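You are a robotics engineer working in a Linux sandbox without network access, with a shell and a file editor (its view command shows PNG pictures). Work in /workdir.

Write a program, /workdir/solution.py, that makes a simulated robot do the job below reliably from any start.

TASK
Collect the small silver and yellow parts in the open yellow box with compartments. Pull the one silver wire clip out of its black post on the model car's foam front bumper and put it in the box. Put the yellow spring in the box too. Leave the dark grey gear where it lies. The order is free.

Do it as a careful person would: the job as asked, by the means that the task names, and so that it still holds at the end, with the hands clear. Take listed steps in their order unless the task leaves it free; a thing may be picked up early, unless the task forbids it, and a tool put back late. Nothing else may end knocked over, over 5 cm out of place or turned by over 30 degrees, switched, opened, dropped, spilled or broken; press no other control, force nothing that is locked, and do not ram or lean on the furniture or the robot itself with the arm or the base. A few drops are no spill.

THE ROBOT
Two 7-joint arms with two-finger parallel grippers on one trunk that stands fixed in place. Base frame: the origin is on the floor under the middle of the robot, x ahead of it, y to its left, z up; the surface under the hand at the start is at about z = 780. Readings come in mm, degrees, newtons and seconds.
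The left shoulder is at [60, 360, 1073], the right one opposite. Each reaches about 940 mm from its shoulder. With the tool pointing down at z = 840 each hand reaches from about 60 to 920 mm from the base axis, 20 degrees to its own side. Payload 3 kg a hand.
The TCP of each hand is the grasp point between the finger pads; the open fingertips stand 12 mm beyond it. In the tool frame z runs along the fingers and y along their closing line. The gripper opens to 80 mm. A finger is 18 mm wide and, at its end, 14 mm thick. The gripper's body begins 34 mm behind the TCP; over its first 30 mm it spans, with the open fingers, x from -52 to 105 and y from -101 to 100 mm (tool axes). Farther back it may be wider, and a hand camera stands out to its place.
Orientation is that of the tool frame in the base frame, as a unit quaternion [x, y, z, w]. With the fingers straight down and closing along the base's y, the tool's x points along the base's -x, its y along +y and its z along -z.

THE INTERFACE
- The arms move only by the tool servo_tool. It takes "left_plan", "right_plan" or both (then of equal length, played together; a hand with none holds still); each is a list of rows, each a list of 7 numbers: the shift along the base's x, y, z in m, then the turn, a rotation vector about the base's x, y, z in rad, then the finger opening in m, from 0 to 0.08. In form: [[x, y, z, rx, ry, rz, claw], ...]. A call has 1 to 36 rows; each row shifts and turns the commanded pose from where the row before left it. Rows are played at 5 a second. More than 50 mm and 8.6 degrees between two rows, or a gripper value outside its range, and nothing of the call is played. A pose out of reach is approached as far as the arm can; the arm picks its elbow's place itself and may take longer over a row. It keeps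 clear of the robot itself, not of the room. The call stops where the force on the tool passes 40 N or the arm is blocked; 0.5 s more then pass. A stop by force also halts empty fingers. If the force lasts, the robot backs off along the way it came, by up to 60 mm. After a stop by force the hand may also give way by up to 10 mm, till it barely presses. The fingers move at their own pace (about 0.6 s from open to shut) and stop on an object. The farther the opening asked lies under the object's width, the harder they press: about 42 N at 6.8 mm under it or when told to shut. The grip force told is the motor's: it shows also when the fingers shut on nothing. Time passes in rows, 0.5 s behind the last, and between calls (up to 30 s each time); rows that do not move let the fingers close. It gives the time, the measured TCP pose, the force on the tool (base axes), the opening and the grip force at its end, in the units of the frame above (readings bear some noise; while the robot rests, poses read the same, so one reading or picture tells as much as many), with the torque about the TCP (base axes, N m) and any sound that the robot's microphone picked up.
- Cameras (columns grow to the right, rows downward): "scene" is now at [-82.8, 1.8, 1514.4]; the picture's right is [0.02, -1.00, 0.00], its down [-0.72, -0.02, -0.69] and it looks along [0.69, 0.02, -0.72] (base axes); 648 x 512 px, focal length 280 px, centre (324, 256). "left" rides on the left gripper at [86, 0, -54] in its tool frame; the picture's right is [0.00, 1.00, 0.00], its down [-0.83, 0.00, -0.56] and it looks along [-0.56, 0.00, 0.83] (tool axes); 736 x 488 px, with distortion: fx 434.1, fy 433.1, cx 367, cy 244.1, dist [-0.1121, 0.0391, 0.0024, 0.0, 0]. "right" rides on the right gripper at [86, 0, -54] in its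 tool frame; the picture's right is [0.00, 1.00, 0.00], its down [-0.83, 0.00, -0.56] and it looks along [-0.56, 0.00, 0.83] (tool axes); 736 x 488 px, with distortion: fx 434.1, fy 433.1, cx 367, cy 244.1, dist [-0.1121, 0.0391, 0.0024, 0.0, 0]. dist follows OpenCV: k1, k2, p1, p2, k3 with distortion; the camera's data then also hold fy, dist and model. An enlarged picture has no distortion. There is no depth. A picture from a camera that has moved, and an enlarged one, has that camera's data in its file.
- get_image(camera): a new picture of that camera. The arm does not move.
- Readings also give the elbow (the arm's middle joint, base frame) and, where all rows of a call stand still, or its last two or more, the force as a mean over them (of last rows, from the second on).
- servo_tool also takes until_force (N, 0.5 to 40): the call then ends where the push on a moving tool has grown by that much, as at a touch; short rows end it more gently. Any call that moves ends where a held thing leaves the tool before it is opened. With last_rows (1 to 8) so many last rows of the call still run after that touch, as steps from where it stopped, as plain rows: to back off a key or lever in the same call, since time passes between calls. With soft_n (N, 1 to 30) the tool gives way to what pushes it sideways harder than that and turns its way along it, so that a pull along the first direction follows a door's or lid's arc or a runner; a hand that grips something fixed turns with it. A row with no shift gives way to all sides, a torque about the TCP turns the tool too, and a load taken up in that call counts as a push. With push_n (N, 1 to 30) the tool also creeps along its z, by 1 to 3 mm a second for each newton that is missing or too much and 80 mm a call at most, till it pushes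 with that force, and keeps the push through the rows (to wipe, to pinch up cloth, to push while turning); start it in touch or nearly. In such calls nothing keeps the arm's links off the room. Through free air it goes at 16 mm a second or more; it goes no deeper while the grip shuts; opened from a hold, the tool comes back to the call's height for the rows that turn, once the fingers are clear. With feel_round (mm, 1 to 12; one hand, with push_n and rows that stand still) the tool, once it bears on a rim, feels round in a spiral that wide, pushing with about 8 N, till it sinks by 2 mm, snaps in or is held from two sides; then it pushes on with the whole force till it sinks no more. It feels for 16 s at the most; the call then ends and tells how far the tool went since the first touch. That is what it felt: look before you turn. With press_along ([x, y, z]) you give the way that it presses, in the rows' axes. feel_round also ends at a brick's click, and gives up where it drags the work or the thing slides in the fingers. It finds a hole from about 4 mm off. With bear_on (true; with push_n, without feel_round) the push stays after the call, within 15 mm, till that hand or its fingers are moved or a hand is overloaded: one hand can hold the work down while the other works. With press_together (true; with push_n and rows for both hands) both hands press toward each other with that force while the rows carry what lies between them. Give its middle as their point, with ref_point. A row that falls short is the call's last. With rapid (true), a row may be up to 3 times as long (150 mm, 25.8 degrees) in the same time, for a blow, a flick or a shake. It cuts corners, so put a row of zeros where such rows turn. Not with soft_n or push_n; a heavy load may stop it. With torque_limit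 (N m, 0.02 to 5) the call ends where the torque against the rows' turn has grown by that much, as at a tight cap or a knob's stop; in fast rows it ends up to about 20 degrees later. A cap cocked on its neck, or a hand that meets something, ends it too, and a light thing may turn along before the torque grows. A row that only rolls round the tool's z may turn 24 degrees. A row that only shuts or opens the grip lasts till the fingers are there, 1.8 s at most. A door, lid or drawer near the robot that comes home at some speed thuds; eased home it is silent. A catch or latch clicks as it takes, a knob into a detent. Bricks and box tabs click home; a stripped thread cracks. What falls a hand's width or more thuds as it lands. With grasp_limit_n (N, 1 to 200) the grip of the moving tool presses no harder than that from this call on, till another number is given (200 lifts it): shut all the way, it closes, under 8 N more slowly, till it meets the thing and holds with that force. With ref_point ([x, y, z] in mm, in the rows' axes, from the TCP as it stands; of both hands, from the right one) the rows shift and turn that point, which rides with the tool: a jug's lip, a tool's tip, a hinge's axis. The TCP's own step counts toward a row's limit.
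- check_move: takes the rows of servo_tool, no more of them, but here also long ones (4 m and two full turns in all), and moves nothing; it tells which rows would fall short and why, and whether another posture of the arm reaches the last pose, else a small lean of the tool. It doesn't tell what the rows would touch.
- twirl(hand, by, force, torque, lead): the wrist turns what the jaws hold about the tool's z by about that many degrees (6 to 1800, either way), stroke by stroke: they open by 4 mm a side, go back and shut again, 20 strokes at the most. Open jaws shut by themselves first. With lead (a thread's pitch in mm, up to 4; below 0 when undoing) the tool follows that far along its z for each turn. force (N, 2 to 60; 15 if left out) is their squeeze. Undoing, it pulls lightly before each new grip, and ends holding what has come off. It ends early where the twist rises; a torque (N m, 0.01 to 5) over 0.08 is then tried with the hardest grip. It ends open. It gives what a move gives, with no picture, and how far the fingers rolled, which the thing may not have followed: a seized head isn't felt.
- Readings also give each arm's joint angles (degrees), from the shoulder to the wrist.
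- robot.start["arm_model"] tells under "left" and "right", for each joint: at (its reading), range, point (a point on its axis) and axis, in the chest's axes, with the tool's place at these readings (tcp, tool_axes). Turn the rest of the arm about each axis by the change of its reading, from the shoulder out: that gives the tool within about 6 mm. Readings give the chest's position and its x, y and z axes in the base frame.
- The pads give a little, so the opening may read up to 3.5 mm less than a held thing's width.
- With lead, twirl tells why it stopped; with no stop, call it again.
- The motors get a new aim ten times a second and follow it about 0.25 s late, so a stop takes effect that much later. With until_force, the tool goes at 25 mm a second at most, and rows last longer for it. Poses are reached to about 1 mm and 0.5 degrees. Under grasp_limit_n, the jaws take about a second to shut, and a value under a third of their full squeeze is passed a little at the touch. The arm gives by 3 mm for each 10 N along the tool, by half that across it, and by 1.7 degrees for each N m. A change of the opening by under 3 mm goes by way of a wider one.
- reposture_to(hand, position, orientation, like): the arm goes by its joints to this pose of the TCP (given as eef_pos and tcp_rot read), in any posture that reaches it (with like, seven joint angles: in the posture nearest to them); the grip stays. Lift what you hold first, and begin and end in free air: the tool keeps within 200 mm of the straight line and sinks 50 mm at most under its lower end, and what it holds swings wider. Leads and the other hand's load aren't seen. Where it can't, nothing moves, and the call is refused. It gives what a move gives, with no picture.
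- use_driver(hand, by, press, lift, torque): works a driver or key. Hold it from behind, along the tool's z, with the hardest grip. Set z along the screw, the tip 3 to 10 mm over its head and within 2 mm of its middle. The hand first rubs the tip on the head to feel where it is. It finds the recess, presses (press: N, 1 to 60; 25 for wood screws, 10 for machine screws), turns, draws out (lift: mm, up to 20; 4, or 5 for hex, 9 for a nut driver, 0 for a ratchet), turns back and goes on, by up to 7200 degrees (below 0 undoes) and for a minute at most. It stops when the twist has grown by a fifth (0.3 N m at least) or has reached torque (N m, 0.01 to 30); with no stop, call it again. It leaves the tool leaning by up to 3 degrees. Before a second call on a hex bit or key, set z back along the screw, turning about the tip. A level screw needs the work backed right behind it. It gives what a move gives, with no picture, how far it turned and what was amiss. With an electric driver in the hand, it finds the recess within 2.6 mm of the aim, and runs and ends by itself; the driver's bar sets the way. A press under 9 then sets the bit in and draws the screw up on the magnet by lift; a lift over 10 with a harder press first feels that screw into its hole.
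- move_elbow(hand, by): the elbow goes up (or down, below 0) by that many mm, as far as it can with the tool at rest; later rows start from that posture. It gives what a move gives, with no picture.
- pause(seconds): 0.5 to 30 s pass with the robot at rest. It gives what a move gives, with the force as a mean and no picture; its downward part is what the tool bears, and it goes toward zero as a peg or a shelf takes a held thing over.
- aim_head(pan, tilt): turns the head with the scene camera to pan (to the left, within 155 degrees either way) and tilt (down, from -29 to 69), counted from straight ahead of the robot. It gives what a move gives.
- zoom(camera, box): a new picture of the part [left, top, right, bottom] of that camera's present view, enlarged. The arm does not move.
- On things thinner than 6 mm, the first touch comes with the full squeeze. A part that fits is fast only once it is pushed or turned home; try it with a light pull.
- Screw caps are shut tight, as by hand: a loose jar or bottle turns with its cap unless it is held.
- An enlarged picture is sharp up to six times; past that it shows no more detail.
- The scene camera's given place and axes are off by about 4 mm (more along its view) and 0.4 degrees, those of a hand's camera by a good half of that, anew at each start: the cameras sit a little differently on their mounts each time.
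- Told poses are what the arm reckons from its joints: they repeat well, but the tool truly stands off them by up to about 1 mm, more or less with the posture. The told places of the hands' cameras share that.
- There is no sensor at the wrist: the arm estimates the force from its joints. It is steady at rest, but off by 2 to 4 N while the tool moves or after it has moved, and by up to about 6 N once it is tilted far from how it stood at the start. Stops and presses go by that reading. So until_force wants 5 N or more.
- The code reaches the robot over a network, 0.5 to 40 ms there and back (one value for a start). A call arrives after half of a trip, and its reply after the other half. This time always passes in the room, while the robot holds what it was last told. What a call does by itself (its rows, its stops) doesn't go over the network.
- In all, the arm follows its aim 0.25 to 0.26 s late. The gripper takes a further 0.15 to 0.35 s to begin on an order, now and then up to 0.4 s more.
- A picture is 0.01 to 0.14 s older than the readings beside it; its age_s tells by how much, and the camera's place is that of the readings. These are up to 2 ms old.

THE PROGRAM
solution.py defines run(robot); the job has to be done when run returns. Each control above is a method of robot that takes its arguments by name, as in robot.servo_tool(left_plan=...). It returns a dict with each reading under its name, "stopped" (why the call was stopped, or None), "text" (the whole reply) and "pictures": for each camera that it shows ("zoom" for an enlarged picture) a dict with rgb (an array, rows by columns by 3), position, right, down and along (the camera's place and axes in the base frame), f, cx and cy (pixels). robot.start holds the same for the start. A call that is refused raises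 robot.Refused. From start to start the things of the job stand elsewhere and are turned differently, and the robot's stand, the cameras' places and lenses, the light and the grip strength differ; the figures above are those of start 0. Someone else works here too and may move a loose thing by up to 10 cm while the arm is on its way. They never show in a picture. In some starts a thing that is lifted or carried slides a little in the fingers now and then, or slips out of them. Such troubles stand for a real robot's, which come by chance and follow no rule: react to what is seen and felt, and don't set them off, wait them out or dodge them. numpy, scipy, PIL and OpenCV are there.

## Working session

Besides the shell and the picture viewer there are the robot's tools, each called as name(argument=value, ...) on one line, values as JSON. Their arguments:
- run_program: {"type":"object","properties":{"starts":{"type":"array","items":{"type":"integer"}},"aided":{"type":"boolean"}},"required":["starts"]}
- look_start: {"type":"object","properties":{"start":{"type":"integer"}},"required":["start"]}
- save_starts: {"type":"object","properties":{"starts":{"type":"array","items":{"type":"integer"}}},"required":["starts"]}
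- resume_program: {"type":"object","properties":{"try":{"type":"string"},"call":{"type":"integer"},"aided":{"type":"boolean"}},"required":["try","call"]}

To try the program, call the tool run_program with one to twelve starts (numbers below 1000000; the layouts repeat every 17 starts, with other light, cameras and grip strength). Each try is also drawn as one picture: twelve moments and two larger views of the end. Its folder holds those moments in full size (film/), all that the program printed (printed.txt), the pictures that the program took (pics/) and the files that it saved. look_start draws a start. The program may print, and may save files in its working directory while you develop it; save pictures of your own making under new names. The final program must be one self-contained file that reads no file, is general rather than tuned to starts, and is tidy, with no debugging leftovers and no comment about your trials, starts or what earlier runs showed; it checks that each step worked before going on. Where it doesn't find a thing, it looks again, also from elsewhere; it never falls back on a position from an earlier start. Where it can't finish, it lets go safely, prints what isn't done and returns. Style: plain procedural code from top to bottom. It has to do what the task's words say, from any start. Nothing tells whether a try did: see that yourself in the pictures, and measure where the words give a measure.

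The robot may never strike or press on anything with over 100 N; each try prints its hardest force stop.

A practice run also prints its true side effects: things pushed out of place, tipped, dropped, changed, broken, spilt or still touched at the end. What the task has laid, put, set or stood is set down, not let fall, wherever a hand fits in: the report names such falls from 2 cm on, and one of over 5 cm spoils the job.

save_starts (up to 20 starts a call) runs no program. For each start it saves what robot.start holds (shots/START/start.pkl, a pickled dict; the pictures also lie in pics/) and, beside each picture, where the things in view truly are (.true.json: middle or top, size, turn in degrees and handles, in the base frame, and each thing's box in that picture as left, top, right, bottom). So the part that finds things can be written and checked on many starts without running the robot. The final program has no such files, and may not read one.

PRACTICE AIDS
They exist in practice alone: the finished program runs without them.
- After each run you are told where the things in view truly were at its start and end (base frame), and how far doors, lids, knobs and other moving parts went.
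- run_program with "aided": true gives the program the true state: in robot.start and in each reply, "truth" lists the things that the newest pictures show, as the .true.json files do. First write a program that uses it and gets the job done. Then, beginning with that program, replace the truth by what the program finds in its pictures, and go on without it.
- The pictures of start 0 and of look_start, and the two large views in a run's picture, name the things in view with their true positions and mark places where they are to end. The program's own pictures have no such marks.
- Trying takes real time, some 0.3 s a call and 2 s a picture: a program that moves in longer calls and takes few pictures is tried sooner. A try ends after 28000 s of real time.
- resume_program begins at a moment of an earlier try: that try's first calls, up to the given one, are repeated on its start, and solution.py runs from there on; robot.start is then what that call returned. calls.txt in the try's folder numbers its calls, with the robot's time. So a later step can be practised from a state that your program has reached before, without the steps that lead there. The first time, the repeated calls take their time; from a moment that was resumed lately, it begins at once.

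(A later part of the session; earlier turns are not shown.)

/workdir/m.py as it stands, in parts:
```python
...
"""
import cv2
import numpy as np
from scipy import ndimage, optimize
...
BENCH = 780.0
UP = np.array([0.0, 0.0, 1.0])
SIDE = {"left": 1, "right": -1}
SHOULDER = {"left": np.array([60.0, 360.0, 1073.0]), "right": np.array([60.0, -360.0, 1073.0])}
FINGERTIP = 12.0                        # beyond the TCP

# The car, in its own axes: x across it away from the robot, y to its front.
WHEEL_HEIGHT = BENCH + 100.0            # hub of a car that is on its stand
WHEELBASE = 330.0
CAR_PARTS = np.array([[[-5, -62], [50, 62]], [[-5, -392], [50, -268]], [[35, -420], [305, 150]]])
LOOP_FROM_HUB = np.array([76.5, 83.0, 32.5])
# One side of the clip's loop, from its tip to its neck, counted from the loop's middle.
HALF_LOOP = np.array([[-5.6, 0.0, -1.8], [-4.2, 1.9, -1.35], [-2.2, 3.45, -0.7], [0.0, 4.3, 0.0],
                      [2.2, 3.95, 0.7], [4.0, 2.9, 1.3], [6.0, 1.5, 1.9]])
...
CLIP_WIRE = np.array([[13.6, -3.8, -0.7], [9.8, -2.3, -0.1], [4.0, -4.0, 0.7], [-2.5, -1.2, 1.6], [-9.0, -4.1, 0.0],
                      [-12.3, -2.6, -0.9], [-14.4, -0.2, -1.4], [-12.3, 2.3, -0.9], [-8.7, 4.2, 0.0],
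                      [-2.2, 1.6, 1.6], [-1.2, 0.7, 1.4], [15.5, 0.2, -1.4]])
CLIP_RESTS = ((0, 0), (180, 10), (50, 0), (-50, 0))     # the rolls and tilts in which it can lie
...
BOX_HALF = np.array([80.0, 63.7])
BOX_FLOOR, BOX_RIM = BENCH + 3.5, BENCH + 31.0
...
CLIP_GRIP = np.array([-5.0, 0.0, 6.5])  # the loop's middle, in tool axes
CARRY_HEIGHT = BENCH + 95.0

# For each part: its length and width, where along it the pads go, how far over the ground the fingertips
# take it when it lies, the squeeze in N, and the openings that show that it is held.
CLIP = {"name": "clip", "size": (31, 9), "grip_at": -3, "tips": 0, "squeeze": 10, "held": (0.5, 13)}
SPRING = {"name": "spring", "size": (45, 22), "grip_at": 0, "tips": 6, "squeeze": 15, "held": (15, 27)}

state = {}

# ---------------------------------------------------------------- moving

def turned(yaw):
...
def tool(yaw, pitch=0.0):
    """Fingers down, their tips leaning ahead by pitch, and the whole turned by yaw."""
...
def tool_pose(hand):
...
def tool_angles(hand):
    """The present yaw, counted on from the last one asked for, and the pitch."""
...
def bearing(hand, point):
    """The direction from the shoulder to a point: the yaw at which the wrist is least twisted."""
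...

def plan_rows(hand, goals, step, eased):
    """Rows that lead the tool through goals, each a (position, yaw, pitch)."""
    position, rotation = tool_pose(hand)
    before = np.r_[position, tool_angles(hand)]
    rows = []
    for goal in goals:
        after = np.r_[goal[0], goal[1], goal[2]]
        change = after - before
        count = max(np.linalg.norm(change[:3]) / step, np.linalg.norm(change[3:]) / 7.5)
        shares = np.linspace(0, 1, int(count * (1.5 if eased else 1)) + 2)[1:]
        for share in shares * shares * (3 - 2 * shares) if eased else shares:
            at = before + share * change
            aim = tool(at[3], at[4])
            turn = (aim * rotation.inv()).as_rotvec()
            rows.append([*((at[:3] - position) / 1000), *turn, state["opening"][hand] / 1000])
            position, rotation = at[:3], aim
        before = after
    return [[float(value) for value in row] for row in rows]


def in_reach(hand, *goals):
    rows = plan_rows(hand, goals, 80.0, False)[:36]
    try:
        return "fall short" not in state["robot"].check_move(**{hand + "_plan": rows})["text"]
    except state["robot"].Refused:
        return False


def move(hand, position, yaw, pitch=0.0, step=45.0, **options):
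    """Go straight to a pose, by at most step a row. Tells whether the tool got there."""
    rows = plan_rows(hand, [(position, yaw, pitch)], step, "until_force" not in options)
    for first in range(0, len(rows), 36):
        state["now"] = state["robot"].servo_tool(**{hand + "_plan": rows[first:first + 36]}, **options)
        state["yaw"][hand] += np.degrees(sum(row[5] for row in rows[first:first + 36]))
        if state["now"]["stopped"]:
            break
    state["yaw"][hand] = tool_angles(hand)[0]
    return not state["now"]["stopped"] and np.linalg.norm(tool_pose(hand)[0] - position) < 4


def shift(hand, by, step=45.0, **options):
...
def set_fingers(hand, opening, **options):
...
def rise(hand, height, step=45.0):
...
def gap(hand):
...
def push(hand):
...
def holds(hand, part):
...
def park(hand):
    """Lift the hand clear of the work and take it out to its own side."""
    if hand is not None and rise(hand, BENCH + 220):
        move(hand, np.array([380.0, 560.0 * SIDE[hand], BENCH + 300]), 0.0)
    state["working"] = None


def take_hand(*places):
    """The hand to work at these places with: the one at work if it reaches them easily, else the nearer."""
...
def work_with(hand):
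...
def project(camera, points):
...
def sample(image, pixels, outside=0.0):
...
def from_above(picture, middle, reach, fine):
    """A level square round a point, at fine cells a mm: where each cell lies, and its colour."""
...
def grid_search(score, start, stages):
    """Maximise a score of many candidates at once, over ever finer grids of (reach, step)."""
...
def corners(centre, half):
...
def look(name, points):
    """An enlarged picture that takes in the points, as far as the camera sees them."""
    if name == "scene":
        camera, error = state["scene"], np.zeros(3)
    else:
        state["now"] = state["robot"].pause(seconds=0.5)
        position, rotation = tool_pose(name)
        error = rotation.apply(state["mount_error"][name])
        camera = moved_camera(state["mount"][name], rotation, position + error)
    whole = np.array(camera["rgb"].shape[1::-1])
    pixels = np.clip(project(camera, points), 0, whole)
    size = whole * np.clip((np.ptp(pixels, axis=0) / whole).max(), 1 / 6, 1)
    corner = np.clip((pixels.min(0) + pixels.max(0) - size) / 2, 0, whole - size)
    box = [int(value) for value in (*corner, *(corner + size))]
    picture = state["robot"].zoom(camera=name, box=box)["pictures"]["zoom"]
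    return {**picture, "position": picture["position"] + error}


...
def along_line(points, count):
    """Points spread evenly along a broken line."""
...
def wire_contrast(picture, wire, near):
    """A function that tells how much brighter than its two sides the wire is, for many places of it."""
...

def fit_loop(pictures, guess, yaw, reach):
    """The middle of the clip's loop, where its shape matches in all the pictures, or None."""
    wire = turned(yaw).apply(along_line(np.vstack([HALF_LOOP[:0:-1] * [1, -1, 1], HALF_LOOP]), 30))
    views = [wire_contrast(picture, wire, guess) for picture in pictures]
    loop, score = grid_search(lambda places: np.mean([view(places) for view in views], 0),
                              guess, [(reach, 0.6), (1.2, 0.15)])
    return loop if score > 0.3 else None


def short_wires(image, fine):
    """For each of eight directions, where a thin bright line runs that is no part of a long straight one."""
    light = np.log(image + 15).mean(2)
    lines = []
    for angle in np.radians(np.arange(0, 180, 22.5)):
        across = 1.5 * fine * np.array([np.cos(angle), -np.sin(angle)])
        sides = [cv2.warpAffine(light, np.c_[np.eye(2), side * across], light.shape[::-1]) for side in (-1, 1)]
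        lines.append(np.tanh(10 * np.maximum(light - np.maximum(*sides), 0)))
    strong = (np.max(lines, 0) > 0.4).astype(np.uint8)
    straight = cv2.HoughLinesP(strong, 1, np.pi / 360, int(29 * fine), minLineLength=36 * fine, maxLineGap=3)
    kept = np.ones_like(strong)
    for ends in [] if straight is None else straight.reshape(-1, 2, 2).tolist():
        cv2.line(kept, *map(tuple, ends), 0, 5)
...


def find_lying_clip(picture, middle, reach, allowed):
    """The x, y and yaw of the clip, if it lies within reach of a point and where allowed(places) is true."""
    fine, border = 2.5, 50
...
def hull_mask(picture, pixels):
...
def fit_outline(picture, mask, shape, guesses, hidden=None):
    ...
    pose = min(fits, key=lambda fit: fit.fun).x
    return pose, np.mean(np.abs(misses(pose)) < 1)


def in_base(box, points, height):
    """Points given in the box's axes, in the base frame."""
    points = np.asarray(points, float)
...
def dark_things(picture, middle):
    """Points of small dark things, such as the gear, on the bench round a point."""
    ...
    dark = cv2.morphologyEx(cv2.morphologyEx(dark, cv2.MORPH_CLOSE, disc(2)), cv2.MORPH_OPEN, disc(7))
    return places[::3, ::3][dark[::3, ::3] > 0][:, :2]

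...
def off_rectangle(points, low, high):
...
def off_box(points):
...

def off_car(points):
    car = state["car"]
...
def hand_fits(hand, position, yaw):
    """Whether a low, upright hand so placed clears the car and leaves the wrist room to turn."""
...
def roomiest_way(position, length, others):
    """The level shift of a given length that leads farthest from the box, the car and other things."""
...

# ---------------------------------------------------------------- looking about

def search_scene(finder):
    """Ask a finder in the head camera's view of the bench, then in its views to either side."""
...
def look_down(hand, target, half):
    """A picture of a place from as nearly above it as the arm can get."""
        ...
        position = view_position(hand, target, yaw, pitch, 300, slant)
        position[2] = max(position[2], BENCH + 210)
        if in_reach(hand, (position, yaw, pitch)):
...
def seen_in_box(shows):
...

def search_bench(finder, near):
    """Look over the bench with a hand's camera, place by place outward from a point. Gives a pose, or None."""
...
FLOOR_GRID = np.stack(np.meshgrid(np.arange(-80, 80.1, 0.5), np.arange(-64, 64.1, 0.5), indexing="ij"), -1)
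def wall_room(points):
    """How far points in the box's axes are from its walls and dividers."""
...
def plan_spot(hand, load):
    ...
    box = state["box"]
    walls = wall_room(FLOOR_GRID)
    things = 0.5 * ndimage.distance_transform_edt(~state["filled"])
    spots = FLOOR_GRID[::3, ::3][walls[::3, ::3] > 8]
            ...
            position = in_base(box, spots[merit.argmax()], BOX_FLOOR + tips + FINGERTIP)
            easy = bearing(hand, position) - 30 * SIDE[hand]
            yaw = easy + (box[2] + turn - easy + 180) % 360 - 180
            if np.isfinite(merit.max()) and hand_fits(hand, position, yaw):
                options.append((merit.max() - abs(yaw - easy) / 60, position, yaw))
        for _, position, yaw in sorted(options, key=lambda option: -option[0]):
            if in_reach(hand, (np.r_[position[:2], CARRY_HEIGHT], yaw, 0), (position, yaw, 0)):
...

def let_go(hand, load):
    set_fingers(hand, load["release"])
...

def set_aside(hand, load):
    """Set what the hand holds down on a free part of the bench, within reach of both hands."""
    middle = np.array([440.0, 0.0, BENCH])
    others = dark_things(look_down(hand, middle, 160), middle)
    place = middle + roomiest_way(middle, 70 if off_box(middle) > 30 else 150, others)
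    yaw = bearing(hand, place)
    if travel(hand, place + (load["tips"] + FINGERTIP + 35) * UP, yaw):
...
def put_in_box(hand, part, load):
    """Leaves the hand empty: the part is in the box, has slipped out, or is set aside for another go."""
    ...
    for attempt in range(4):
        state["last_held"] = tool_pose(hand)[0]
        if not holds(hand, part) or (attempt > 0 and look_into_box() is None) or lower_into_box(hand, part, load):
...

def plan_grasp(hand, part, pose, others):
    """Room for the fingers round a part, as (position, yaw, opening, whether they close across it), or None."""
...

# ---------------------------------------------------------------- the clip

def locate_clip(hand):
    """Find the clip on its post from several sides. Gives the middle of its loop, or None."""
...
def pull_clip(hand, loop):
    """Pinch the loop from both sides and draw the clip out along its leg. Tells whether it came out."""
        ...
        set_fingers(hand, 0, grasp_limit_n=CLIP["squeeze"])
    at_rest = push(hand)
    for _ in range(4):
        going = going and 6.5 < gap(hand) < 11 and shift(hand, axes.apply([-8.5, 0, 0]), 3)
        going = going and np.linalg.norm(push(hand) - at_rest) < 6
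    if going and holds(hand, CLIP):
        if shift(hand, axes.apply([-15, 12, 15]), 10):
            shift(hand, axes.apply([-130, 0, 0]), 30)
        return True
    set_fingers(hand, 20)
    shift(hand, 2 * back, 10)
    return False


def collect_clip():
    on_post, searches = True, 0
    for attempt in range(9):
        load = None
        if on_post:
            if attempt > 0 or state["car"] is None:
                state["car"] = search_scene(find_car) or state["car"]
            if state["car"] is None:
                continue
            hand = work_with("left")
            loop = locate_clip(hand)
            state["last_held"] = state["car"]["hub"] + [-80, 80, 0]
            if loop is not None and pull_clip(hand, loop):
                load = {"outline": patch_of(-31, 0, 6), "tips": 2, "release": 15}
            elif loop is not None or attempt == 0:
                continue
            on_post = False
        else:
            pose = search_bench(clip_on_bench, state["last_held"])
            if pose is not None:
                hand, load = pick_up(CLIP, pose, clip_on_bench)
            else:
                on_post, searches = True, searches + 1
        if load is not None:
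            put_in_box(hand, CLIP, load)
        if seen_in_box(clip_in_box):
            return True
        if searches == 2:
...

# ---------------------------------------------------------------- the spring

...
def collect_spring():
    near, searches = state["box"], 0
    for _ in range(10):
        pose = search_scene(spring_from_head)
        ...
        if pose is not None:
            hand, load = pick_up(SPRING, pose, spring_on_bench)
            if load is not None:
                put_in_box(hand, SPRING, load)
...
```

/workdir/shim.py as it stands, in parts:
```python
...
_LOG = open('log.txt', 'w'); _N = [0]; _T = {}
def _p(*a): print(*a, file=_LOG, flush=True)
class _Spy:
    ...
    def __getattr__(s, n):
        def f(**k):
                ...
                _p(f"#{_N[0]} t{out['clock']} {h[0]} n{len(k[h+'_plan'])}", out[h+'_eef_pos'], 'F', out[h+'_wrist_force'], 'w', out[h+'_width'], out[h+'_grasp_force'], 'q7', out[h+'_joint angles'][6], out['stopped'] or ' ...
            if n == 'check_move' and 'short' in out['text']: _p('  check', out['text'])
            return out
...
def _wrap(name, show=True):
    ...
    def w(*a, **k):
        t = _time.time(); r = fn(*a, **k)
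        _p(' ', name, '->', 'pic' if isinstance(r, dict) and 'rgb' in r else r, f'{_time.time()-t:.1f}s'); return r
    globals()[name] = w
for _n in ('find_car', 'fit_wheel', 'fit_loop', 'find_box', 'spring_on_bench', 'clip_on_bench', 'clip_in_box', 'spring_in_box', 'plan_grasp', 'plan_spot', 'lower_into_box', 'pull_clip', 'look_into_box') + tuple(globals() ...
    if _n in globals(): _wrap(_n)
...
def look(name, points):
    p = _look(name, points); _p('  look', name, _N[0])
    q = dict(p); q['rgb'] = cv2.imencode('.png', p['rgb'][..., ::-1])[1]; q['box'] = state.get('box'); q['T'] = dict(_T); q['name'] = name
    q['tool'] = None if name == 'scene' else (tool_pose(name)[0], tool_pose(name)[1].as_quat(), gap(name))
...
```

```bash
cd /workdir; mkdir -p src_v2; cp src/* src_v2/; python3 - <<'E'
import re
def sub(f,a,b,new):
    s=open(f).read(); i=s.index(a); j=s.index(b,i) if b else len(s)
    open(f,'w').write(s[:i]+new+s[j:])
def rep(f,a,b):
    s=open(f).read(); assert a in s,(f,a); open(f,'w').write(s.replace(a,b))
H='src/p1_head.py'
rep(H,'''FINGERTIP = 12.0                        # beyond the TCP
''','''FINGERTIP = 12.0                        # beyond the TCP

# One half of a hand as boxes (low corner, high corner) in tool axes; a finger's y counts from its pad.
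HAND_BOXES = np.array([[[-20, 0, -108], [20, 101, -34]], [[-52, 0, -84], [-28, 17, -44]],
                       [[20, 0, -98], [75, 8, -68]], [[75, 0, -84], [104, 17, -49]],
                       [[-46, 0, -200], [46, 100, -106]]])
FINGER_BOXES = np.array([[[-9, 0, -6], [9, 14, 12]], [[-11, 0, -20], [11, 22, -6]], [[-12, 0, -34], [12, 26, -20]]])
''')
rep(H,'''CAR_PARTS = np.array([[[-5, -62], [50, 62]], [[-5, -392], [50, -268]], [[35, -420], [305, 150]]])
''','''MAT, BUMPER_TOP = BENCH + 3.0, BENCH + 102.0
''')
rep(H,'''CLIP = {"name": "clip", "size": (31, 9), "grip_at": -3, "tips": 0, "squeeze": 10, "held": (0.5, 13)}
SPRING = {"name": "spring", "size": (45, 22), "grip_at": 0, "tips": 6, "squeeze": 15, "held": (15, 27)}''',
'''CLIP = {"size": (31, 9), "grip_at": -3, "tips": 0, "squeeze": 10, "held": (0.5, 13)}
SPRING = {"size": (45, 22), "grip_at": 0, "tips": 6, "squeeze": 15, "held": (15, 27)}''')
M='src/p2_motion.py'
rep(M,'def plan_rows(hand, goals, step, eased):','def plan_rows(hand, goals, step, turn_step, eased):')
rep(M,'np.linalg.norm(change[3:]) / 7.5)','np.linalg.norm(change[3:]) / turn_step)')
rep(M,'rows = plan_rows(hand, goals, 80.0, False)[:36]','rows = plan_rows(hand, goals, 80.0, 20.0, False)')
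rep(M,'rows = plan_rows(hand, [(position, yaw, pitch)], step, "until_force" not in options)','rows = plan_rows(hand, [(position, yaw, pitch)], step, 7.5, "until_force" not in options)')
rep(M,'''def plan_rows(''','''def reachable_yaw(hand, point, yaw):
    """The same direction as a yaw, counted so that it lies in the wrist's range."""
    middle = bearing(hand, point) - 45 * SIDE[hand]
    return middle + (yaw - middle + 180) % 360 - 180


def plan_rows(''')
C='src/p3_camera.py'
rep(C,'return {**picture, "position": picture["position"] + error}','return {**picture, "position": picture["position"] + error, "camera": name}')
F='src/p4_find.py'
sub(F,'def fit_loop','def short_wires','''def fit_loop(pictures, guess, yaw, reach):
    """The middle of the clip's loop, where its shape matches in all the pictures, or None."""
    shape = along_line(np.vstack([HALF_LOOP[:0:-1] * [1, -1, 1], HALF_LOOP]), 30)
    fits = []
    for roll in (0, -45, 45, -90, 90):
        wire = Rotation.from_euler("xz", [roll, yaw], degrees=True).apply(shape)
        views = [wire_contrast(picture, wire, guess) for picture in pictures]
        fits.append(grid_search(lambda places: np.mean([view(places) for view in views], 0),
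                                guess, [(reach, 0.6), (1.2, 0.15)]))
    loop, score = max(fits, key=lambda fit: fit[1])
    return loop if score > 0.3 else None


''')
sub(F,'def find_lying_clip','# ------','''def match_clip(picture, middle, reach, allowed):
    """The likeliest places of a lying clip within reach of a point and where allowed(places) is true.

    Each is (score, point on the ground, yaw), the best first.
    """
    fine, border = 2.5, 50
    places, image = from_above(picture, middle, reach + border / fine, fine)
    lines = short_wires(image, fine)
    places = places[border:-border, border:-border]
    clutter = cv2.blur(lines.mean(0), (90, 90))[border:-border, border:-border] + ~allowed(places)
    lean = (middle - picture["position"])[:2] / (picture["position"][2] - middle[2])
    size = len(places)
    scores, yaws = np.full((size, size), -1.0), np.zeros((size, size))
    for roll, tilt in CLIP_RESTS:
        for yaw in range(0, 360, 6):
            wire = Rotation.from_euler("xyz", [roll, tilt, yaw], degrees=True).apply(along_line(CLIP_WIRE, 48))
            wire = wire[:, :2] + (wire[:, 2:] - wire[:, 2].min() + 0.6) * lean
            ways = np.round(np.arctan2(*np.gradient(wire, axis=0).T[::-1]) / (np.pi / 8)).astype(int) % 8
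            cells = np.clip(np.round(wire * fine).astype(int) + border, 0, 2 * border)
            score = sum(lines[way, i:i + size, j:j + size] for way, (i, j) in zip(ways, cells)) / len(wire) - clutter
            yaws[score > scores] = yaw
            scores = np.maximum(scores, score)
    peaks = scores == ndimage.maximum_filter(scores, 2 * border)
    return sorted(zip(scores[peaks], places[peaks], yaws[peaks]), key=lambda peak: -peak[0])


def find_lying_clip(picture, middle, reach, allowed):
    """The pose of the clip, where a likely place also matches it in the closest view, or None."""
    for score, place, _ in match_clip(picture, middle, reach, allowed)[:3]:
        if score > 0.38:
            close = look(picture["camera"], corners(place, [24, 24, 3]))
            place[2] = middle[2] if middle[2] > MAT else ground_at(place)
            score, place, yaw = match_clip(close, place, 8, allowed)[0]
            if score > 0.55:
                return {"at": place, "yaw": yaw}
    return None


def clip_on_bench(picture, middle, reach):
    """The pose of the clip, if it lies round a point of the bench, or of the bumper if the point is that high."""
    bumper, *others = [hull_mask(picture, project(picture, part)) for part in car_parts()]
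    shown = bumper if middle[2] > MAT else 1 - np.max([bumper, *others], 0)
    return find_lying_clip(picture, middle, reach,
                           lambda places: (sample(shown, project(picture, places)) > 0) & (off_box(places) > 0))


def clip_in_box(picture):
    middle = np.r_[state["box"][:2], BOX_FLOOR]
    return find_lying_clip(picture, middle, 95, lambda places: off_box(places) == 0) is not None


''')
rep(F,'''            return pose
    return None


def spring_in_box''','''            return {"at": np.r_[pose[:2], ground_at(pose)], "yaw": pose[2] if len(pose) == 3 else None}
    return None


def spring_in_box''')
rep(F,'''    return places[::3, ::3][dark[::3, ::3] > 0][:, :2]''','''    return places[::3, ::3][dark[::3, ::3] > 0]''')

T='src/p5_task.py'
sub(T,'def off_car','# ---------------------------------------------------------------- looking','''def car_parts():
    """Points all over the car's convex parts: the bumper first, then the post, the near wheels and the chassis."""
    ring = turned(np.arange(0, 360, 5)[:, None]).apply([1, 0, 0])
    curve = turned(np.arange(0, 181, 1.5)[:, None]).apply([1, 0, 0])
    bumper = [[146, 78, z] + curve * [148, 62, 0] for z in (-20, -12, -5)]
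    bumper += [np.array([[x, y, -20] for x in range(20, 280, 10) for y in range(65, 110, 10)])]
    post = [[90, 83, z] + 16 * ring[::6] for z in range(10, 80, 8)]
    sections = [(-8, 20), (-8, 40), (-8, 55)] + [(x, 63) for x in range(-4, 55, 8)]
    wheel = np.vstack([[x, 0, 0] + radius * ring[:, ::-1] for x, radius in sections])
    sides = along_line(np.array([[290, 62, 0], [60, 62, 0], [35, -70, 0], [35, -400, 0]]), 70)
    chassis = [sides + z * UP for z in range(-30, 130, 12)]
    parts = [np.vstack(bumper), np.vstack(post), wheel, wheel - [0, WHEELBASE, 0], np.vstack(chassis)]
    return [state["car"]["hub"] + turned(state["car"]["yaw"]).apply(part) for part in parts]


def obstacles():
    """Points on the car and on the walls of the box, as far as these have been found."""
    parts = [np.empty((0, 3))] if state["car"] is None else car_parts()
    if state["box"] is not None:
        rim = along_line(BOX_HALF * [[1, 1], [1, -1], [-1, -1], [-1, 1], [1, 1]], 190)
        parts += [in_base(state["box"], rim, BOX_RIM - below) for below in (0, 12, 24)]
    return np.vstack(parts)


def ground_at(point):
    """The height of the bench at a point; the car stands on a thin mat."""
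    if state["car"] is None:
        return BENCH
    x, y, _ = turned(-state["car"]["yaw"]).apply(np.r_[point[:2], 0] - state["car"]["hub"])
    return MAT if x > -90 and -600 < y < 310 else BENCH


def off_points(point, points):
    return np.linalg.norm(points[:, :2] - point[:2], axis=1).min(initial=np.inf)


def clearance(points, position, yaw, pitch, opening):
    """How near to any of the points a hand so placed comes, its fingers at any opening up to the given one."""
    local = tool(yaw, pitch).inv().apply(points[np.abs(points - position).max(1) < 260] - position)
    local[:, 1] = np.abs(local[:, 1])
    boxes = np.vstack([HAND_BOXES, FINGER_BOXES + [[0, 0, 0], [0, opening / 2, 0]]])
    return min(off_rectangle(local, low, high).min(initial=np.inf) for low, high in boxes)


def way_is_clear(points, start, end, yaw, pitch, opening):
    stations = np.linspace(start, end, int(np.linalg.norm(end - start) / 12) + 2)
    return all(clearance(points, station, yaw, pitch, opening) > 2 for station in stations)


def patch_of(x_from, x_to, half_width):
    """Points that cover a rectangle in the tool's x and y."""
    xs = np.linspace(x_from, x_to, int((x_to - x_from) / 3) + 2)
    ys = np.linspace(-half_width, half_width, int(half_width / 1.5) + 2)
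    return np.array([[x, y, 0.0] for x in xs for y in ys])


def travel(hand, position, yaw, pitch=0.0, step=45.0):
    """Up, across and down to a pose: low over the open bench, high where the car is in the way."""
    way = np.linspace([*tool_pose(hand)[0], *tool_angles(hand)], [*position, yaw, pitch], 20)
    way[:, 2] = np.maximum(way[:, 2], CARRY_HEIGHT)
    points = obstacles()
    low = state["car"] is not None and all(clearance(points, at[:3], at[3], at[4], 80) > 15 for at in way)
    lowest = CARRY_HEIGHT if low else HIGH_OVER_CAR
    if not rise(hand, lowest, step):
        return False
    if position[2] < lowest - 3 and not move(hand, np.r_[position[:2], lowest], yaw, pitch, step):
        return False
    return move(hand, position, yaw, pitch, step)


def ways_by_room(position, length, points):
    """Level shifts of a given length, first those that lead farthest from the points and the bench's near edge."""
    def room(way):
        return sum(min(off_points(at, points), off_box(at), at[0] - 300) for at in position + np.outer([0.3, 1], way))

    return sorted(turned(np.arange(0, 360, 22.5)[:, None]).apply([length, 0, 0]), key=room, reverse=True)


''')
rep(H,'''CARRY_HEIGHT = BENCH + 95.0
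''','''CARRY_HEIGHT, HIGH_OVER_CAR = BENCH + 95.0, BENCH + 210.0
''')
rep(M,'rise(hand, BENCH + 220)','rise(hand, HIGH_OVER_CAR)')
rep(T,'max(position[2], BENCH + 210)','max(position[2], HIGH_OVER_CAR)')
sub(T,'def search_bench','# ------','''def search_bench(finder, near, places=()):
    """Look over the bench with a hand's camera, place by place outward from a point. Gives a pose, or None."""
    steps = np.arange(-480, 481, 160)
    grid = [np.array([x, y, BENCH]) for x in np.unique(np.clip(near[0] + steps, 330, 820)) for y in near[1] + steps]
    car = np.empty((0, 3)) if state["car"] is None else np.vstack(car_parts())
    places = [*places, *(place for place in grid if abs(place[1]) < 600 and not
                         (car[np.abs(car[:, 1] - place[1]) < 10, 0] < place[0] - 60).any())]
    for place in sorted(places, key=lambda place: np.linalg.norm(place[:2] - near[:2]))[:18]:
        pose = finder(look_down(take_hand(place), place, 110), place, 100)
        if pose is not None:
            return pose
    return None


''')
rep(T,'''            easy = bearing(hand, position) - 30 * SIDE[hand]
            yaw = easy + (box[2] + turn - easy + 180) % 360 - 180
            if np.isfinite(merit.max()) and hand_fits(hand, position, yaw):
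                options.append((merit.max() - abs(yaw - easy) / 60, position, yaw))
''','''            yaw = reachable_yaw(hand, position, box[2] + turn)
            twist = abs(yaw - bearing(hand, position) + 30 * SIDE[hand])
            if np.isfinite(merit.max()) and twist < 125 and clearance(car, position, yaw, 0, 80) > 10:
                options.append((merit.max() - twist / 60, position, yaw))
''')
rep(T,'''    walls = wall_room(FLOOR_GRID)
    things =''','''    car = car_points()
    walls = wall_room(FLOOR_GRID)
    things =''')
rep(T,'''    car = np.empty((0, 3)) if state["car"] is None else np.vstack(car_parts())
''','''    car = car_points()
''')
rep(T,'''def obstacles():''','''def car_points():
    return np.empty((0, 3)) if state["car"] is None else np.vstack(car_parts())


def obstacles():''')
rep(T,'''    parts = [np.empty((0, 3))] if state["car"] is None else car_parts()
''','''    parts = [car_points()]
''')
rep(T,'''    others = dark_things(look_down(hand, middle, 160), middle)
    place = middle + roomiest_way(middle, 70 if off_box(middle) > 30 else 150, others)
''','''    points = np.vstack([obstacles(), dark_things(look_down(hand, middle, 160), middle)])
    place = middle + ways_by_room(middle, 70 if off_box(middle) > 30 else 150, points)[0]
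''')
sub(T,'def plan_grasp','# ---------------------------------------------------------------- the clip','''def possible_grasps(hand, part, pose):
    """The ways to get a part between the pads, the best first. Only a square one is fit to carry it by."""
    length, width = part["size"]
    standing = pose["yaw"] is None
    axis = bearing(hand, pose["at"]) if standing else pose["yaw"]
    tips = 31 if standing else part["tips"]
    pitches = (0, 22, -42) if tips == 0 else (0, 18)
    grasps = []
    for turn, pitch, ahead, aside, spare in product(range(0, 360, 15), pitches, (0, 4, -4, 8, -8, 12, -12),
                                                    (0, 14, -14, 26, -26), (14, 8)):
        cos, sin = (1, 0) if standing else np.abs([np.cos(np.radians(turn)), np.sin(np.radians(turn))])
        extent, span = (width, width) if standing else (length * cos + width * sin, length * sin + width * cos)
        opening = span + spare + 2 * abs(aside)
        if opening > 80 or abs(ahead) > extent / 2 - (2 if pitch else -2):
            continue
        yaw = reachable_yaw(hand, pose["at"], axis + turn)
        square = sin < 0.01 and pitch == aside == 0 and abs(ahead) <= 8
        cost = abs(yaw - bearing(hand, pose["at"])) + 10 * abs(ahead) + 8 * abs(aside) + 5 * abs(pitch) - 5 * spare
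        cost += 400 * (not square) + 100 * min(sin, cos) + 300 * ((turn, pitch) in state["tried"])
        grasps.append((cost, turn, yaw, pitch, ahead, aside, opening, square))
    middle = pose["at"] + turned(axis).apply([part["grip_at"], 0, 0]) + tips * UP
    for _, turn, yaw, pitch, ahead, aside, opening, square in sorted(grasps):
        lowest = tool(yaw, pitch).apply([8 * np.sign(pitch), 0, FINGERTIP])
        yield {"position": middle + turned(yaw).apply([ahead, aside, 0]) - lowest, "yaw": yaw, "pitch": pitch,
               "opening": opening, "square": square, "kind": (turn, pitch), "tips": tips}


def plan_grasp(hand, part, pose, others):
    """The best grasp for which the hand has room, with its ways in and out, or None."""
    points = np.vstack([obstacles(), others])
    points = points[np.abs(points - pose["at"]).max(1) < 330]
    ways = ways_by_room(pose["at"], 80, points)[:7]
    refusals = 0
    for grasp in possible_grasps(hand, part, pose):
        position, posture = grasp["position"], (grasp["yaw"], grasp["pitch"], grasp["opening"])
        if clearance(points, position, *posture) <= 2:
            continue
        way_out = next((way for way in ways if way_is_clear(points, position, position + way, *posture)), None)
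        if way_out is None and not grasp["square"]:
            continue
        slide_in = not grasp["square"] and grasp["tips"] == 0
        for lead in [np.zeros(3)] + ([way_out + 9 * UP] if slide_in else []):
            foot, top = position + lead, np.r_[(position + lead)[:2], HIGH_OVER_CAR]
            if not way_is_clear(points, foot, top, *posture) or not way_is_clear(points, foot, position, *posture):
                continue
            if in_reach(hand, *[(at, *posture[:2]) for at in (top, foot, position)]):
                return {**grasp, "lead": lead, "way_out": way_out}
            refusals += 1
            if refusals > 60:
                return None
    return None


def come_over(hand, part, pose, finder):
    """Bring the open fingers over a part, looking again at each stage. Gives its pose and the grasp, or None."""
    others = dark_things(look_down(hand, pose["at"], 110), pose["at"])
    grasp = plan_grasp(hand, part, pose, others)
    for height in (150, 80, 80, 80):
        if grasp is None or not grasp["square"]:
            return grasp and (pose, grasp)
        before = grasp
        set_fingers(hand, grasp["opening"] + 6)
        if not travel(hand, np.r_[grasp["position"][:2], pose["at"][2] + height], grasp["yaw"]):
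            return None
        picture = look(hand, corners(pose["at"] + 20 * UP, [height * 0.6, height * 0.6, 25]))
        pose = finder(picture, pose["at"], height * 0.4)
        grasp = pose and plan_grasp(hand, part, pose, others)
        if (height < 100 and grasp and np.linalg.norm(grasp["position"] - before["position"]) < 6
                and abs(grasp["yaw"] - before["yaw"]) < 20):
            return pose, grasp
    return None


def close_on(hand, part, grasp):
    """Feel the way down to a grasp and shut the fingers there, unless they meet something on the way."""
    position, lead, angles = grasp["position"], grasp["lead"], (grasp["yaw"], grasp["pitch"])
    set_fingers(hand, grasp["opening"])
    above = position + lead + max(50 - grasp["tips"], 20) * UP
    near = np.linalg.norm((tool_pose(hand)[0] - above)[:2]) < 15 and grasp["square"]
    if not (move(hand, above, *angles, step=15) if near else travel(hand, above, *angles)):
        return
    if lead.any() and not all(move(hand, at, *angles, 4, until_force=6) for at in (position + lead, position + 9 * UP)):
        return
    move(hand, position - 4 * UP * (grasp["tips"] == 0), *angles, 4, until_force=5)
    if tool_pose(hand)[0][2] < position[2] + 5:
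        set_fingers(hand, 0, grasp_limit_n=part["squeeze"])


def pick_up(hand, part, pose, finder):
    """Lift a part, or else move it to where there is room for that. Gives the hand's load, or None."""
    state["last_seen"] = pose["at"]
    found = come_over(hand, part, pose, finder)
    if found is None:
        return None
    pose, grasp = found
    state["tried"].append(grasp["kind"])
    close_on(hand, part, grasp)
    if grasp["square"] and holds(hand, part):
        state["tried"].clear()
        rise(hand, max(CARRY_HEIGHT, pose["at"][2] + 30), 20)
        length, width = part["size"]
        middle = tool(grasp["yaw"]).inv().apply(pose["at"] - grasp["position"])[0]
        extent = width if pose["yaw"] is None else length
        return {"outline": patch_of(middle - extent / 2, middle + extent / 2, width / 2),
                "tips": max(grasp["tips"], 2), "release": width + (12 if pose["yaw"] is None else 6)}
    pinched = state["opening"][hand] == 0 and gap(hand) > 0.5
    if grasp["way_out"] is not None and (pinched or grasp["lead"].any()):
        end = grasp["position"] + grasp["way_out"]
        for at in (tool_pose(hand)[0] + 4 * UP, end + 4 * UP, end + (ground_at(end) - pose["at"][2] + 2) * UP):
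            move(hand, at, grasp["yaw"], grasp["pitch"], 5, until_force=7)
        state["last_seen"] = (state["last_seen"] + end) / 2
    let_go(hand, min(max(gap(hand) + 10, 20), 80))
    return None


''')
sub(T,'def let_go','def set_aside','''def let_go(hand, opening):
    set_fingers(hand, opening)
    rise(hand, CARRY_HEIGHT, 15)


''')
s=open(T).read().replace('let_go(hand, load)','let_go(hand, load["release"])').replace('last_held','last_seen'); open(T,'w').write(s)
rep(H,'import cv2\n','from itertools import product\n\nimport cv2\n')
sub(T,'    at_rest = push(hand)','# ---------------------------------------------------------------- the spring','''    at_rest = push(hand)
    for _ in range(4):
        if going and gap(hand) < 6.5:   # the loop has rolled flat between the pads
            set_fingers(hand, 0, grasp_limit_n=40)
        going = going and holds(hand, CLIP) and shift(hand, axes.apply([-8.5, 0, 0]), 3)
        going = going and np.linalg.norm(push(hand) - at_rest) < 6
    if going and holds(hand, CLIP):
        for by, step in (([-55, 105, 5], 20), ([-110, 0, -45], 30)):
            going = going and shift(hand, axes.apply(by), step)
        return True
    set_fingers(hand, 20)
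    shift(hand, 2 * back, 10)
    return False


def clip_from_post():
    """Take the clip off the car. Gives the left hand's load, or None."""
    hand = work_with("left")
    for attempt in range(4):
        if attempt > 0:
            state["car"] = search_scene(find_car) or state["car"]
        loop = locate_clip(work_with(hand))
        if loop is not None and pull_clip(hand, loop):
            return {"outline": patch_of(-31, 0, 6), "tips": 2, "release": 15}
        if loop is None and attempt > 0:
            break
    return None


def collect_clip():
    if state["car"] is None:
        return False
    state["last_seen"], state["tried"], misses = state["car"]["hub"] + [0, 100, 0], [], 0
    hand, load = "left", clip_from_post()
    for _ in range(12):
        if load is not None:
            put_in_box(hand, CLIP, load)
            if seen_in_box(clip_in_box):
                return True
        bumper = np.r_[(state["car"]["hub"] + turned(state["car"]["yaw"]).apply([50, 90, 0]))[:2], BUMPER_TOP]
        pose = search_bench(clip_on_bench, state["last_seen"], [bumper])
        if pose is not None:
            hand = take_hand(pose["at"], state["box"])
            load = pick_up(hand, CLIP, pose, clip_on_bench)
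        elif seen_in_box(clip_in_box):
            return True
        elif misses == 1:
            break
        else:
            hand, load, misses = "left", clip_from_post(), 1
    return False


''')
rep(T,'''            hand, load = pick_up(SPRING, pose, spring_on_bench)
''','''            hand = take_hand(pose["at"], state["box"])
            load = pick_up(hand, SPRING, pose, spring_on_bench)
''')
rep(T,'''    near, searches = state["box"], 0
''','''    near, searches, state["tried"] = state["box"], 0, []
''')
s=open('shim.py').read()
s=s.replace("'clip_on_bench', ","'clip_on_bench', 'match_clip', ").replace("'pic' if isinstance(r, dict) and 'rgb' in r else r,","'pic' if isinstance(r, dict) and 'rgb' in r else [(round(float(a),2),b[:2],c) for a,b,c in r[:3]] if name=='match_clip' else r,").replace("q['name'] = name","q['name'] = name; q['car'] = state.get('car')")
s=s.replace("def _p(*a): print(*a, file=_LOG, flush=True)","def _p(*a): print(' '.join(map(str,a)).replace('array','').replace('np.float64','').replace('np.True_','True').replace('np.False_','False'), file=_LOG, flush=True)")
s=s.replace("if n == 'check_move' and 'short' in out['text']: _p('  check', out['text'])","if n == 'check_move' and 'short' in out['text']: _p('  check', out['text'][:150])")
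open('shim.py','w').write(s)
E
./build.sh; cat > t13.py <<'E'
import m,time
from m import *
np.set_printoptions(precision=1,suppress=True)
m.in_reach=lambda *a:True
state.update(car={'hub':np.array([700.,54,880]),'yaw':0.},box=np.array([400.,100,30]),tried=[])
for x,y,yaw in ((54,196,160),(29,156,270),(28,139,20),(11,42,300),(-30,60,0),(-35,20,90),(0,115,45),(60,125,90),(-150,100,10),(-225,60,120)):
    t=time.time(); g=plan_grasp('left',CLIP,{'at':np.array([700.+x,54+y,783]),'yaw':yaw},np.empty((0,3)))
    print((x,y,yaw),g and {k:np.round(v,0) for k,v in g.items() if k not in('tips',) and v is not None},round(time.time()-t,1))
for x,y,yaw in ((30,90,0),(50,100,70),(15,90,120)):
    t=time.time(); g=plan_grasp('left',CLIP,{'at':np.array([700.+x,54+y,882]),'yaw':yaw},np.empty((0,3)))
    print('bumper',(x,y,yaw),g and {k:np.round(v,0) for k,v in g.items() if k not in('tips',) and v is not None},round(time.time()-t,1))
E
python3 t13.py | sed 's/array//g; s/np.float64//g; s/np.int64//g'
```

```text
(54, 196, 160) {'position': ([757., 249., 795.]), 'yaw': (-50.0), 'pitch': (0), 'opening': (37.0), 'square': np.float16(0.0), 'kind': ([150,   0]), 'lead': ([0., 0., 0.]), 'way_out': ([-31.,  74.,   0.])} 0.1
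(29, 156, 270) {'position': ([732., 212., 797.]), 'yaw': (-30.0), 'pitch': (22), 'opening': (45.0), 'square': np.float16(0.0), 'kind': ([60, 22]), 'lead': ([-31.,  74.,   9.]), 'way_out': ([-31.,  74.,   0.])} 0.1
(28, 139, 20) {'position': ([724., 194., 797.]), 'yaw': (110.0), 'pitch': (-42), 'opening': (45.0), 'square': np.float16(0.0), 'kind': ([ 90, -42]), 'lead': ([0., 0., 0.]), 'way_out': ([-31.,  74.,   0.])} 0.4
(11, 42, 300) None 1.3
(-30, 60, 0) {'position': ([658., 114., 797.]), 'yaw': (0.0), 'pitch': (22), 'opening': (23.0), 'square': np.float16(0.0), 'kind': ([ 0, 22]), 'lead': ([0., 0., 0.]), 'way_out': ([-57.,  57.,   0.])} 0.2
(-35, 20, 90) {'position': ([654.,  61., 797.]), 'yaw': (-30.0), 'pitch': (22), 'opening': (73.0), 'square': np.float16(0.0), 'kind': ([240,  22]), 'lead': ([-57.,  57.,   9.]), 'way_out': ([-57.,  57.,   0.])} 0.6
(0, 115, 45) {'position': ([697., 169., 797.]), 'yaw': (105.0), 'pitch': (-42), 'opening': (45.0), 'square': np.float16(0.0), 'kind': ([ 60, -42]), 'lead': ([-57.,  57.,   9.]), 'way_out': ([-57.,  57.,   0.])} 0.7
(60, 125, 90) {'position': ([746., 178., 797.]), 'yaw': (90.0), 'pitch': (-42), 'opening': (51.0), 'square': np.float16(0.0), 'kind': ([  0, -42]), 'lead': ([-31.,  74.,   9.]), 'way_out': ([-31.,  74.,   0.])} 0.7
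(-150, 100, 10) {'position': ([547., 153., 795.]), 'yaw': (10.0), 'pitch': (0), 'opening': (23.0), 'square': np.float16(1.0), 'kind': ([0, 0]), 'lead': ([0., 0., 0.]), 'way_out': ([31., 74.,  0.])} 0.1
(-225, 60, 120) None 1.1
bumper (30, 90, 0) {'position': ([727., 145., 896.]), 'yaw': (-75.0), 'pitch': (22), 'opening': (46.0), 'square': np.float16(0.0), 'kind': ([285,  22]), 'lead': ([0., 0., 0.]), 'way_out': ([-57.,  57.,   0.])} 0.2
bumper (50, 100, 70) {'position': ([748., 156., 896.]), 'yaw': (-80.0), 'pitch': (22), 'opening': (31.0), 'square': np.float16(0.0), 'kind': ([210,  22]), 'lead': ([0., 0., 0.]), 'way_out': ([-31.,  74.,   0.])} 0.4
bumper (15, 90, 120) {'position': ([714., 145., 894.]), 'yaw': (-60.0), 'pitch': (0), 'opening': (23.0), 'square': np.float16(1.0), 'kind': ([180,   0]), 'lead': ([0., 0., 0.]), 'way_out': ([-57.,  57.,   0.])} 0.1
```

run_program(starts=[0,1,15], aided=true)

```text
start 0: the program ran to its end; ended at 135 s after 103 calls; force stops 0; side effects: none; picture: runs/018_start0/film.png
truly, at the start (base frame, mm): front left body pad middle [740.0, 187.0, 922.0], turned to -0.0 degrees (shut -12.0, open 12.0); body clip middle [736.0, 187.0, 912.0], turned -90.0 degrees; parts tray middle [382.0, 7.0, 795.0], turned -89.0 degrees; shock spring middle [470.0, -110.0, 802.0], turned -90.0 degrees; rear left body pad middle [700.0, -284.0, 955.0], turned to -0.0 degrees (shut -12.0, open 12.0); rear left wheel nut middle [650.0, -226.0, 880.0], turned -90.0 degrees; rear left wheel hub middle [662.0, -226.0, 880.0], turned to 0.0 degrees (shut 0.0, open 360.0); rear left wheel middle [672.0, -226.0, 880.0], turned -90.0 degrees; rear left tyre warmer middle [671.0, -226.0, 879.0], turned -90.0 degrees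; black battery plug middle [738.0, -54.0, 888.0], turned -90.0 degrees; black battery lead middle [786.0, -31.0, 923.0]; left battery strap middle [753.0, -115.0, 881.0], turned to -0.0 degrees (shut 0.0, open 100.0); motor fan rotor middle [729.0, 0.0, 876.0], turned to 0.0 degrees (shut 0.0, open 360.0); dusting brush middle [680.0, 390.0, 791.0], turned -4.0 degrees; battery pack middle [753.0, -120.0, 867.0], turned -90.0 degrees; front left wheel nut middle [650.0, 104.0, 880.0], turned -90.0 degrees
truly, at the end (base frame, mm): front left body pad middle [740.0, 187.0, 922.0], turned to 2.9 degrees (shut -12.0, open 12.0); body clip middle [353.0, -36.0, 785.0], turned -89.0 degrees; parts tray middle [382.0, 7.0, 795.0], turned -89.0 degrees; shock spring middle [402.0, 13.0, 806.0], turned -29.0 degrees; hex driver middle [647.0, -534.0, 792.0], turned 4.0 degrees; hex driver middle [650.0, -502.0, 792.0], turned 1.0 degrees; wheel wrench middle [610.0, -610.0, 793.0], turned -6.0 degrees; hex driver middle [653.0, -470.0, 792.0], turned -2.0 degrees; microfibre cloth middle [411.0, 829.0, 783.0], its own corners [[234.0, 987.0, 783.0], [255.0, 664.0, 784.0], [578.0, 678.0, 783.0], [557.0, 1000.0, 785.0]], 100% lying open; sponge middle [660.0, 510.0, 796.0]; pliers middle [661.0, -678.0, 788.0], turned 5.0 degrees; rear left body pad middle [700.0, -284.0, 955.0], turned to -0.0 degrees (shut -12.0, open 12.0)
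truly, parts that move: front left body pad turns from -12 (shut) to 12 (open) degrees: -0 at the start, -0 to 3 on the way, 2.9 at the end; rear left body pad turns from -12 (shut) to 12 (open) degrees: -0 at the start, -0 to -0 on the way, -0 at the end; rear left wheel hub turns from 0 (shut) to 360 (open) degrees: 0 at the start, 0 to 0 on the way, 0 at the end; left battery strap turns from 0 (shut) to 100 (open) degrees: -0 at the start, -0 to -0 on the way, -0 at the end; motor fan rotor turns from 0 (shut) to 360 (open) degrees: 0 at the start, 0 to 0 on the way, 0 at the end; front left wheel hub turns from 0 (shut) to 360 (open) degrees: -0 at the start, -0 to -0 on the way, -0 at the end; front left steering knuckle turns from -18 (shut) to 18 (open) degrees: 0 at the start, 0 to 0 on the way, 0 at the end; middle body pad turns from -4 (shut) to 44 (open) degrees: -0 at the start, -0 to -0 on the way, -0 at the end
clip True
spring True

start 1: the program ran to its end; ended at 190 s after 155 calls; force stops 0; side effects: none; picture: runs/018_start1/film.png
truly, at the start (base frame, mm): front left body pad middle [840.0, 87.0, 922.0], turned to -0.0 degrees (shut -12.0, open 12.0); body clip middle [836.0, 87.0, 912.0], turned -90.0 degrees; parts tray middle [479.0, 201.0, 795.0], turned 88.0 degrees; shock spring middle [570.0, -210.0, 802.0], turned -90.0 degrees; rear left body pad middle [800.0, -384.0, 955.0], turned to -0.0 degrees (shut -12.0, open 12.0); rear left wheel nut middle [750.0, -326.0, 880.0], turned -90.0 degrees; rear left wheel hub middle [762.0, -326.0, 880.0], turned to 0.0 degrees (shut 0.0, open 360.0); rear left wheel middle [772.0, -326.0, 880.0], turned -90.0 degrees; rear left tyre warmer middle [772.0, -326.0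, 879.0], turned -90.0 degrees; black battery plug middle [839.0, -154.0, 888.0], turned -90.0 degrees; left battery strap middle [854.0, -215.0, 881.0], turned to -0.0 degrees (shut 0.0, open 100.0); black battery lead middle [886.0, -131.0, 923.0]; battery pack middle [854.0, -220.0, 867.0], turned -90.0 degrees; socket screw middle [491.0, 225.0, 786.0], turned -111.0 degrees; socket screw middle [507.0, 172.0, 786.0], turned 154.0 degrees; socket screw middle [489.0, 257.0, 786.0], turned 103.0 degrees
truly, at the end (base frame, mm): front left body pad middle [840.0, 87.0, 922.0], turned to 2.6 degrees (shut -12.0, open 12.0); body clip middle [518.0, 249.0, 785.0], turned -92.0 degrees; parts tray middle [479.0, 201.0, 795.0], turned 88.0 degrees; shock spring middle [511.0, 241.0, 796.0], turned -96.0 degrees; microfibre cloth middle [511.0, 729.0, 783.0], its own corners [[334.0, 887.0, 783.0], [355.0, 564.0, 784.0], [677.0, 578.0, 783.0], [657.0, 900.0, 785.0]], 100% lying open; pinion gear middle [510.0, -310.0, 787.0], turned -90.0 degrees; socket screw middle [431.0, 253.0, 786.0], turned 93.0 degrees; socket screw middle [489.0, 258.0, 786.0], turned 103.0 degrees; hex driver middle [750.0, -602.0, 792.0], turned 1.0 degrees; hex driver middle [753.0, -570.0, 792.0], turned -2.0 degrees; hex driver middle [747.0, -634.0, 792.0], turned 4.0 degrees
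truly, parts that move: front left body pad turns from -12 (shut) to 12 (open) degrees: -0 at the start, -0 to 2.6 on the way, 2.6 at the end; rear left body pad turns from -12 (shut) to 12 (open) degrees: -0 at the start, -0 to -0 on the way, -0 at the end; rear left wheel hub turns from 0 (shut) to 360 (open) degrees: 0 at the start, 0 to 0 on the way, 0 at the end; left battery strap turns from 0 (shut) to 100 (open) degrees: -0 at the start, -0 to -0 on the way, -0 at the end; motor fan rotor turns from 0 (shut) to 360 (open) degrees: 0 at the start, 0 to 0 on the way, -0 at the end; front left wheel hub turns from 0 (shut) to 360 (open) degrees: -0 at the start, -0 to -0 on the way, -0 at the end; front left steering knuckle turns from -18 (shut) to 18 (open) degrees: 0 at the start, 0 to 0 on the way, 0 at the end; middle body pad turns from -4 (shut) to 44 (open) degrees: -0 at the start, -0 to -0 on the way, -0 at the end
clip True
spring True

start 15: the program ran to its end; ended at 132 s after 104 calls; force stops 0; side effects: none; picture: runs/018_start15/film.png
truly, at the start (base frame, mm): front left body pad middle [790.0, 137.0, 922.0], turned to -0.0 degrees (shut -12.0, open 12.0); body clip middle [786.0, 137.0, 912.0], turned -90.0 degrees; parts tray middle [389.0, 187.0, 795.0], turned -39.0 degrees; shock spring middle [520.0, -160.0, 802.0], turned -90.0 degrees; front left wheel nut middle [700.0, 54.0, 880.0], turned -90.0 degrees; rear left wheel nut middle [700.0, -276.0, 880.0], turned -90.0 degrees; front left wheel hub middle [712.0, 54.0, 880.0], turned to -0.0 degrees (shut 0.0, open 360.0); rear left wheel hub middle [711.0, -276.0, 880.0], turned to 0.0 degrees (shut 0.0, open 360.0); front left wheel middle [722.0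, 54.0, 880.0], turned -90.0 degrees; rear left wheel middle [722.0, -276.0, 880.0], turned -90.0 degrees; front left tyre warmer middle [722.0, 54.0, 879.0], turned -90.0 degrees; black battery plug middle [788.0, -104.0, 888.0], turned -90.0 degrees; front left steering knuckle middle [732.0, 54.0, 882.0], turned to 0.0 degrees (shut -18.0, open 18.0); rear left tyre warmer middle [721.0, -276.0, 879.0], turned -90.0 degrees; motor fan rotor middle [779.0, -50.0, 876.0], turned to 0.0 degrees (shut 0.0, open 360.0); socket screw middle [459.0, 194.0, 786.0], turned -34.0 degrees
truly, at the end (base frame, mm): front left body pad middle [790.0, 137.0, 922.0], turned to 0.4 degrees (shut -12.0, open 12.0); body clip middle [402.0, 130.0, 785.0], turned 139.0 degrees; parts tray middle [389.0, 187.0, 795.0], turned -39.0 degrees; shock spring middle [396.0, 206.0, 806.0], turned -69.0 degrees; microfibre cloth middle [461.0, 779.0, 783.0], its own corners [[284.0, 937.0, 783.0], [305.0, 614.0, 784.0], [628.0, 628.0, 783.0], [607.0, 950.0, 785.0]], 100% lying open; hex driver middle [697.0, -584.0, 792.0], turned 4.0 degrees; hex driver middle [700.0, -552.0, 792.0], turned 1.0 degrees; hex driver middle [703.0, -520.0, 792.0], turned -2.0 degrees; wheel wrench middle [660.0, -660.0, 793.0], turned -6.0 degrees; pinion gear middle [460.0, -260.0, 787.0], turned -90.0 degrees; socket screw middle [364.0, 249.0, 786.0], turned 72.0 degrees; socket screw middle [417.0, 233.0, 786.0], turned 143.0 degrees; sponge middle [710.0, 460.0, 796.0]
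truly, parts that move: front left body pad turns from -12 (shut) to 12 (open) degrees: -0 at the start, -0 to 0.4 on the way, 0.4 at the end; front left wheel hub turns from 0 (shut) to 360 (open) degrees: -0 at the start, -0 to -0 on the way, -0 at the end; rear left wheel hub turns from 0 (shut) to 360 (open) degrees: 0 at the start, 0 to 0 on the way, 0 at the end; front left steering knuckle turns from -18 (shut) to 18 (open) degrees: 0 at the start, 0 to 0 on the way, 0 at the end; motor fan rotor turns from 0 (shut) to 360 (open) degrees: 0 at the start, 0 to 0 on the way, -0 at the end; middle body pad turns from -4 (shut) to 44 (open) degrees: -0 at the start, -0 to -0 on the way, -0 at the end; car power button slides from 0 (shut) to 2 (open) mm: -0 at the start, -0 to -0 on the way, -0 at the end; front right body pad turns from -12 (shut) to 12 (open) degrees: -0 at the start, -0 to -0 on the way, -0 at the end
clip True
spring True
```

```bash
cd /workdir; cat > lg.sh <<'E'
#!/bin/bash
# short log: from the first slip on
awk '/left the tool/{f=1} f' $1/log.txt | grep -v '^  look \|look_into_box\|find_box' | sed 's/stopped in row/STOP/; s/(left hand): //; s/(right hand): //; s/; the commanded pose.*\(measured one\|tool got\)//; s/the force on the tool changed by as much as was asked/touch/' | cut -c1-${3:-230} | head -${2:-70}
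E
chmod +x lg.sh; ./lg.sh runs/018_start0 60
```

```text
(no output)
```

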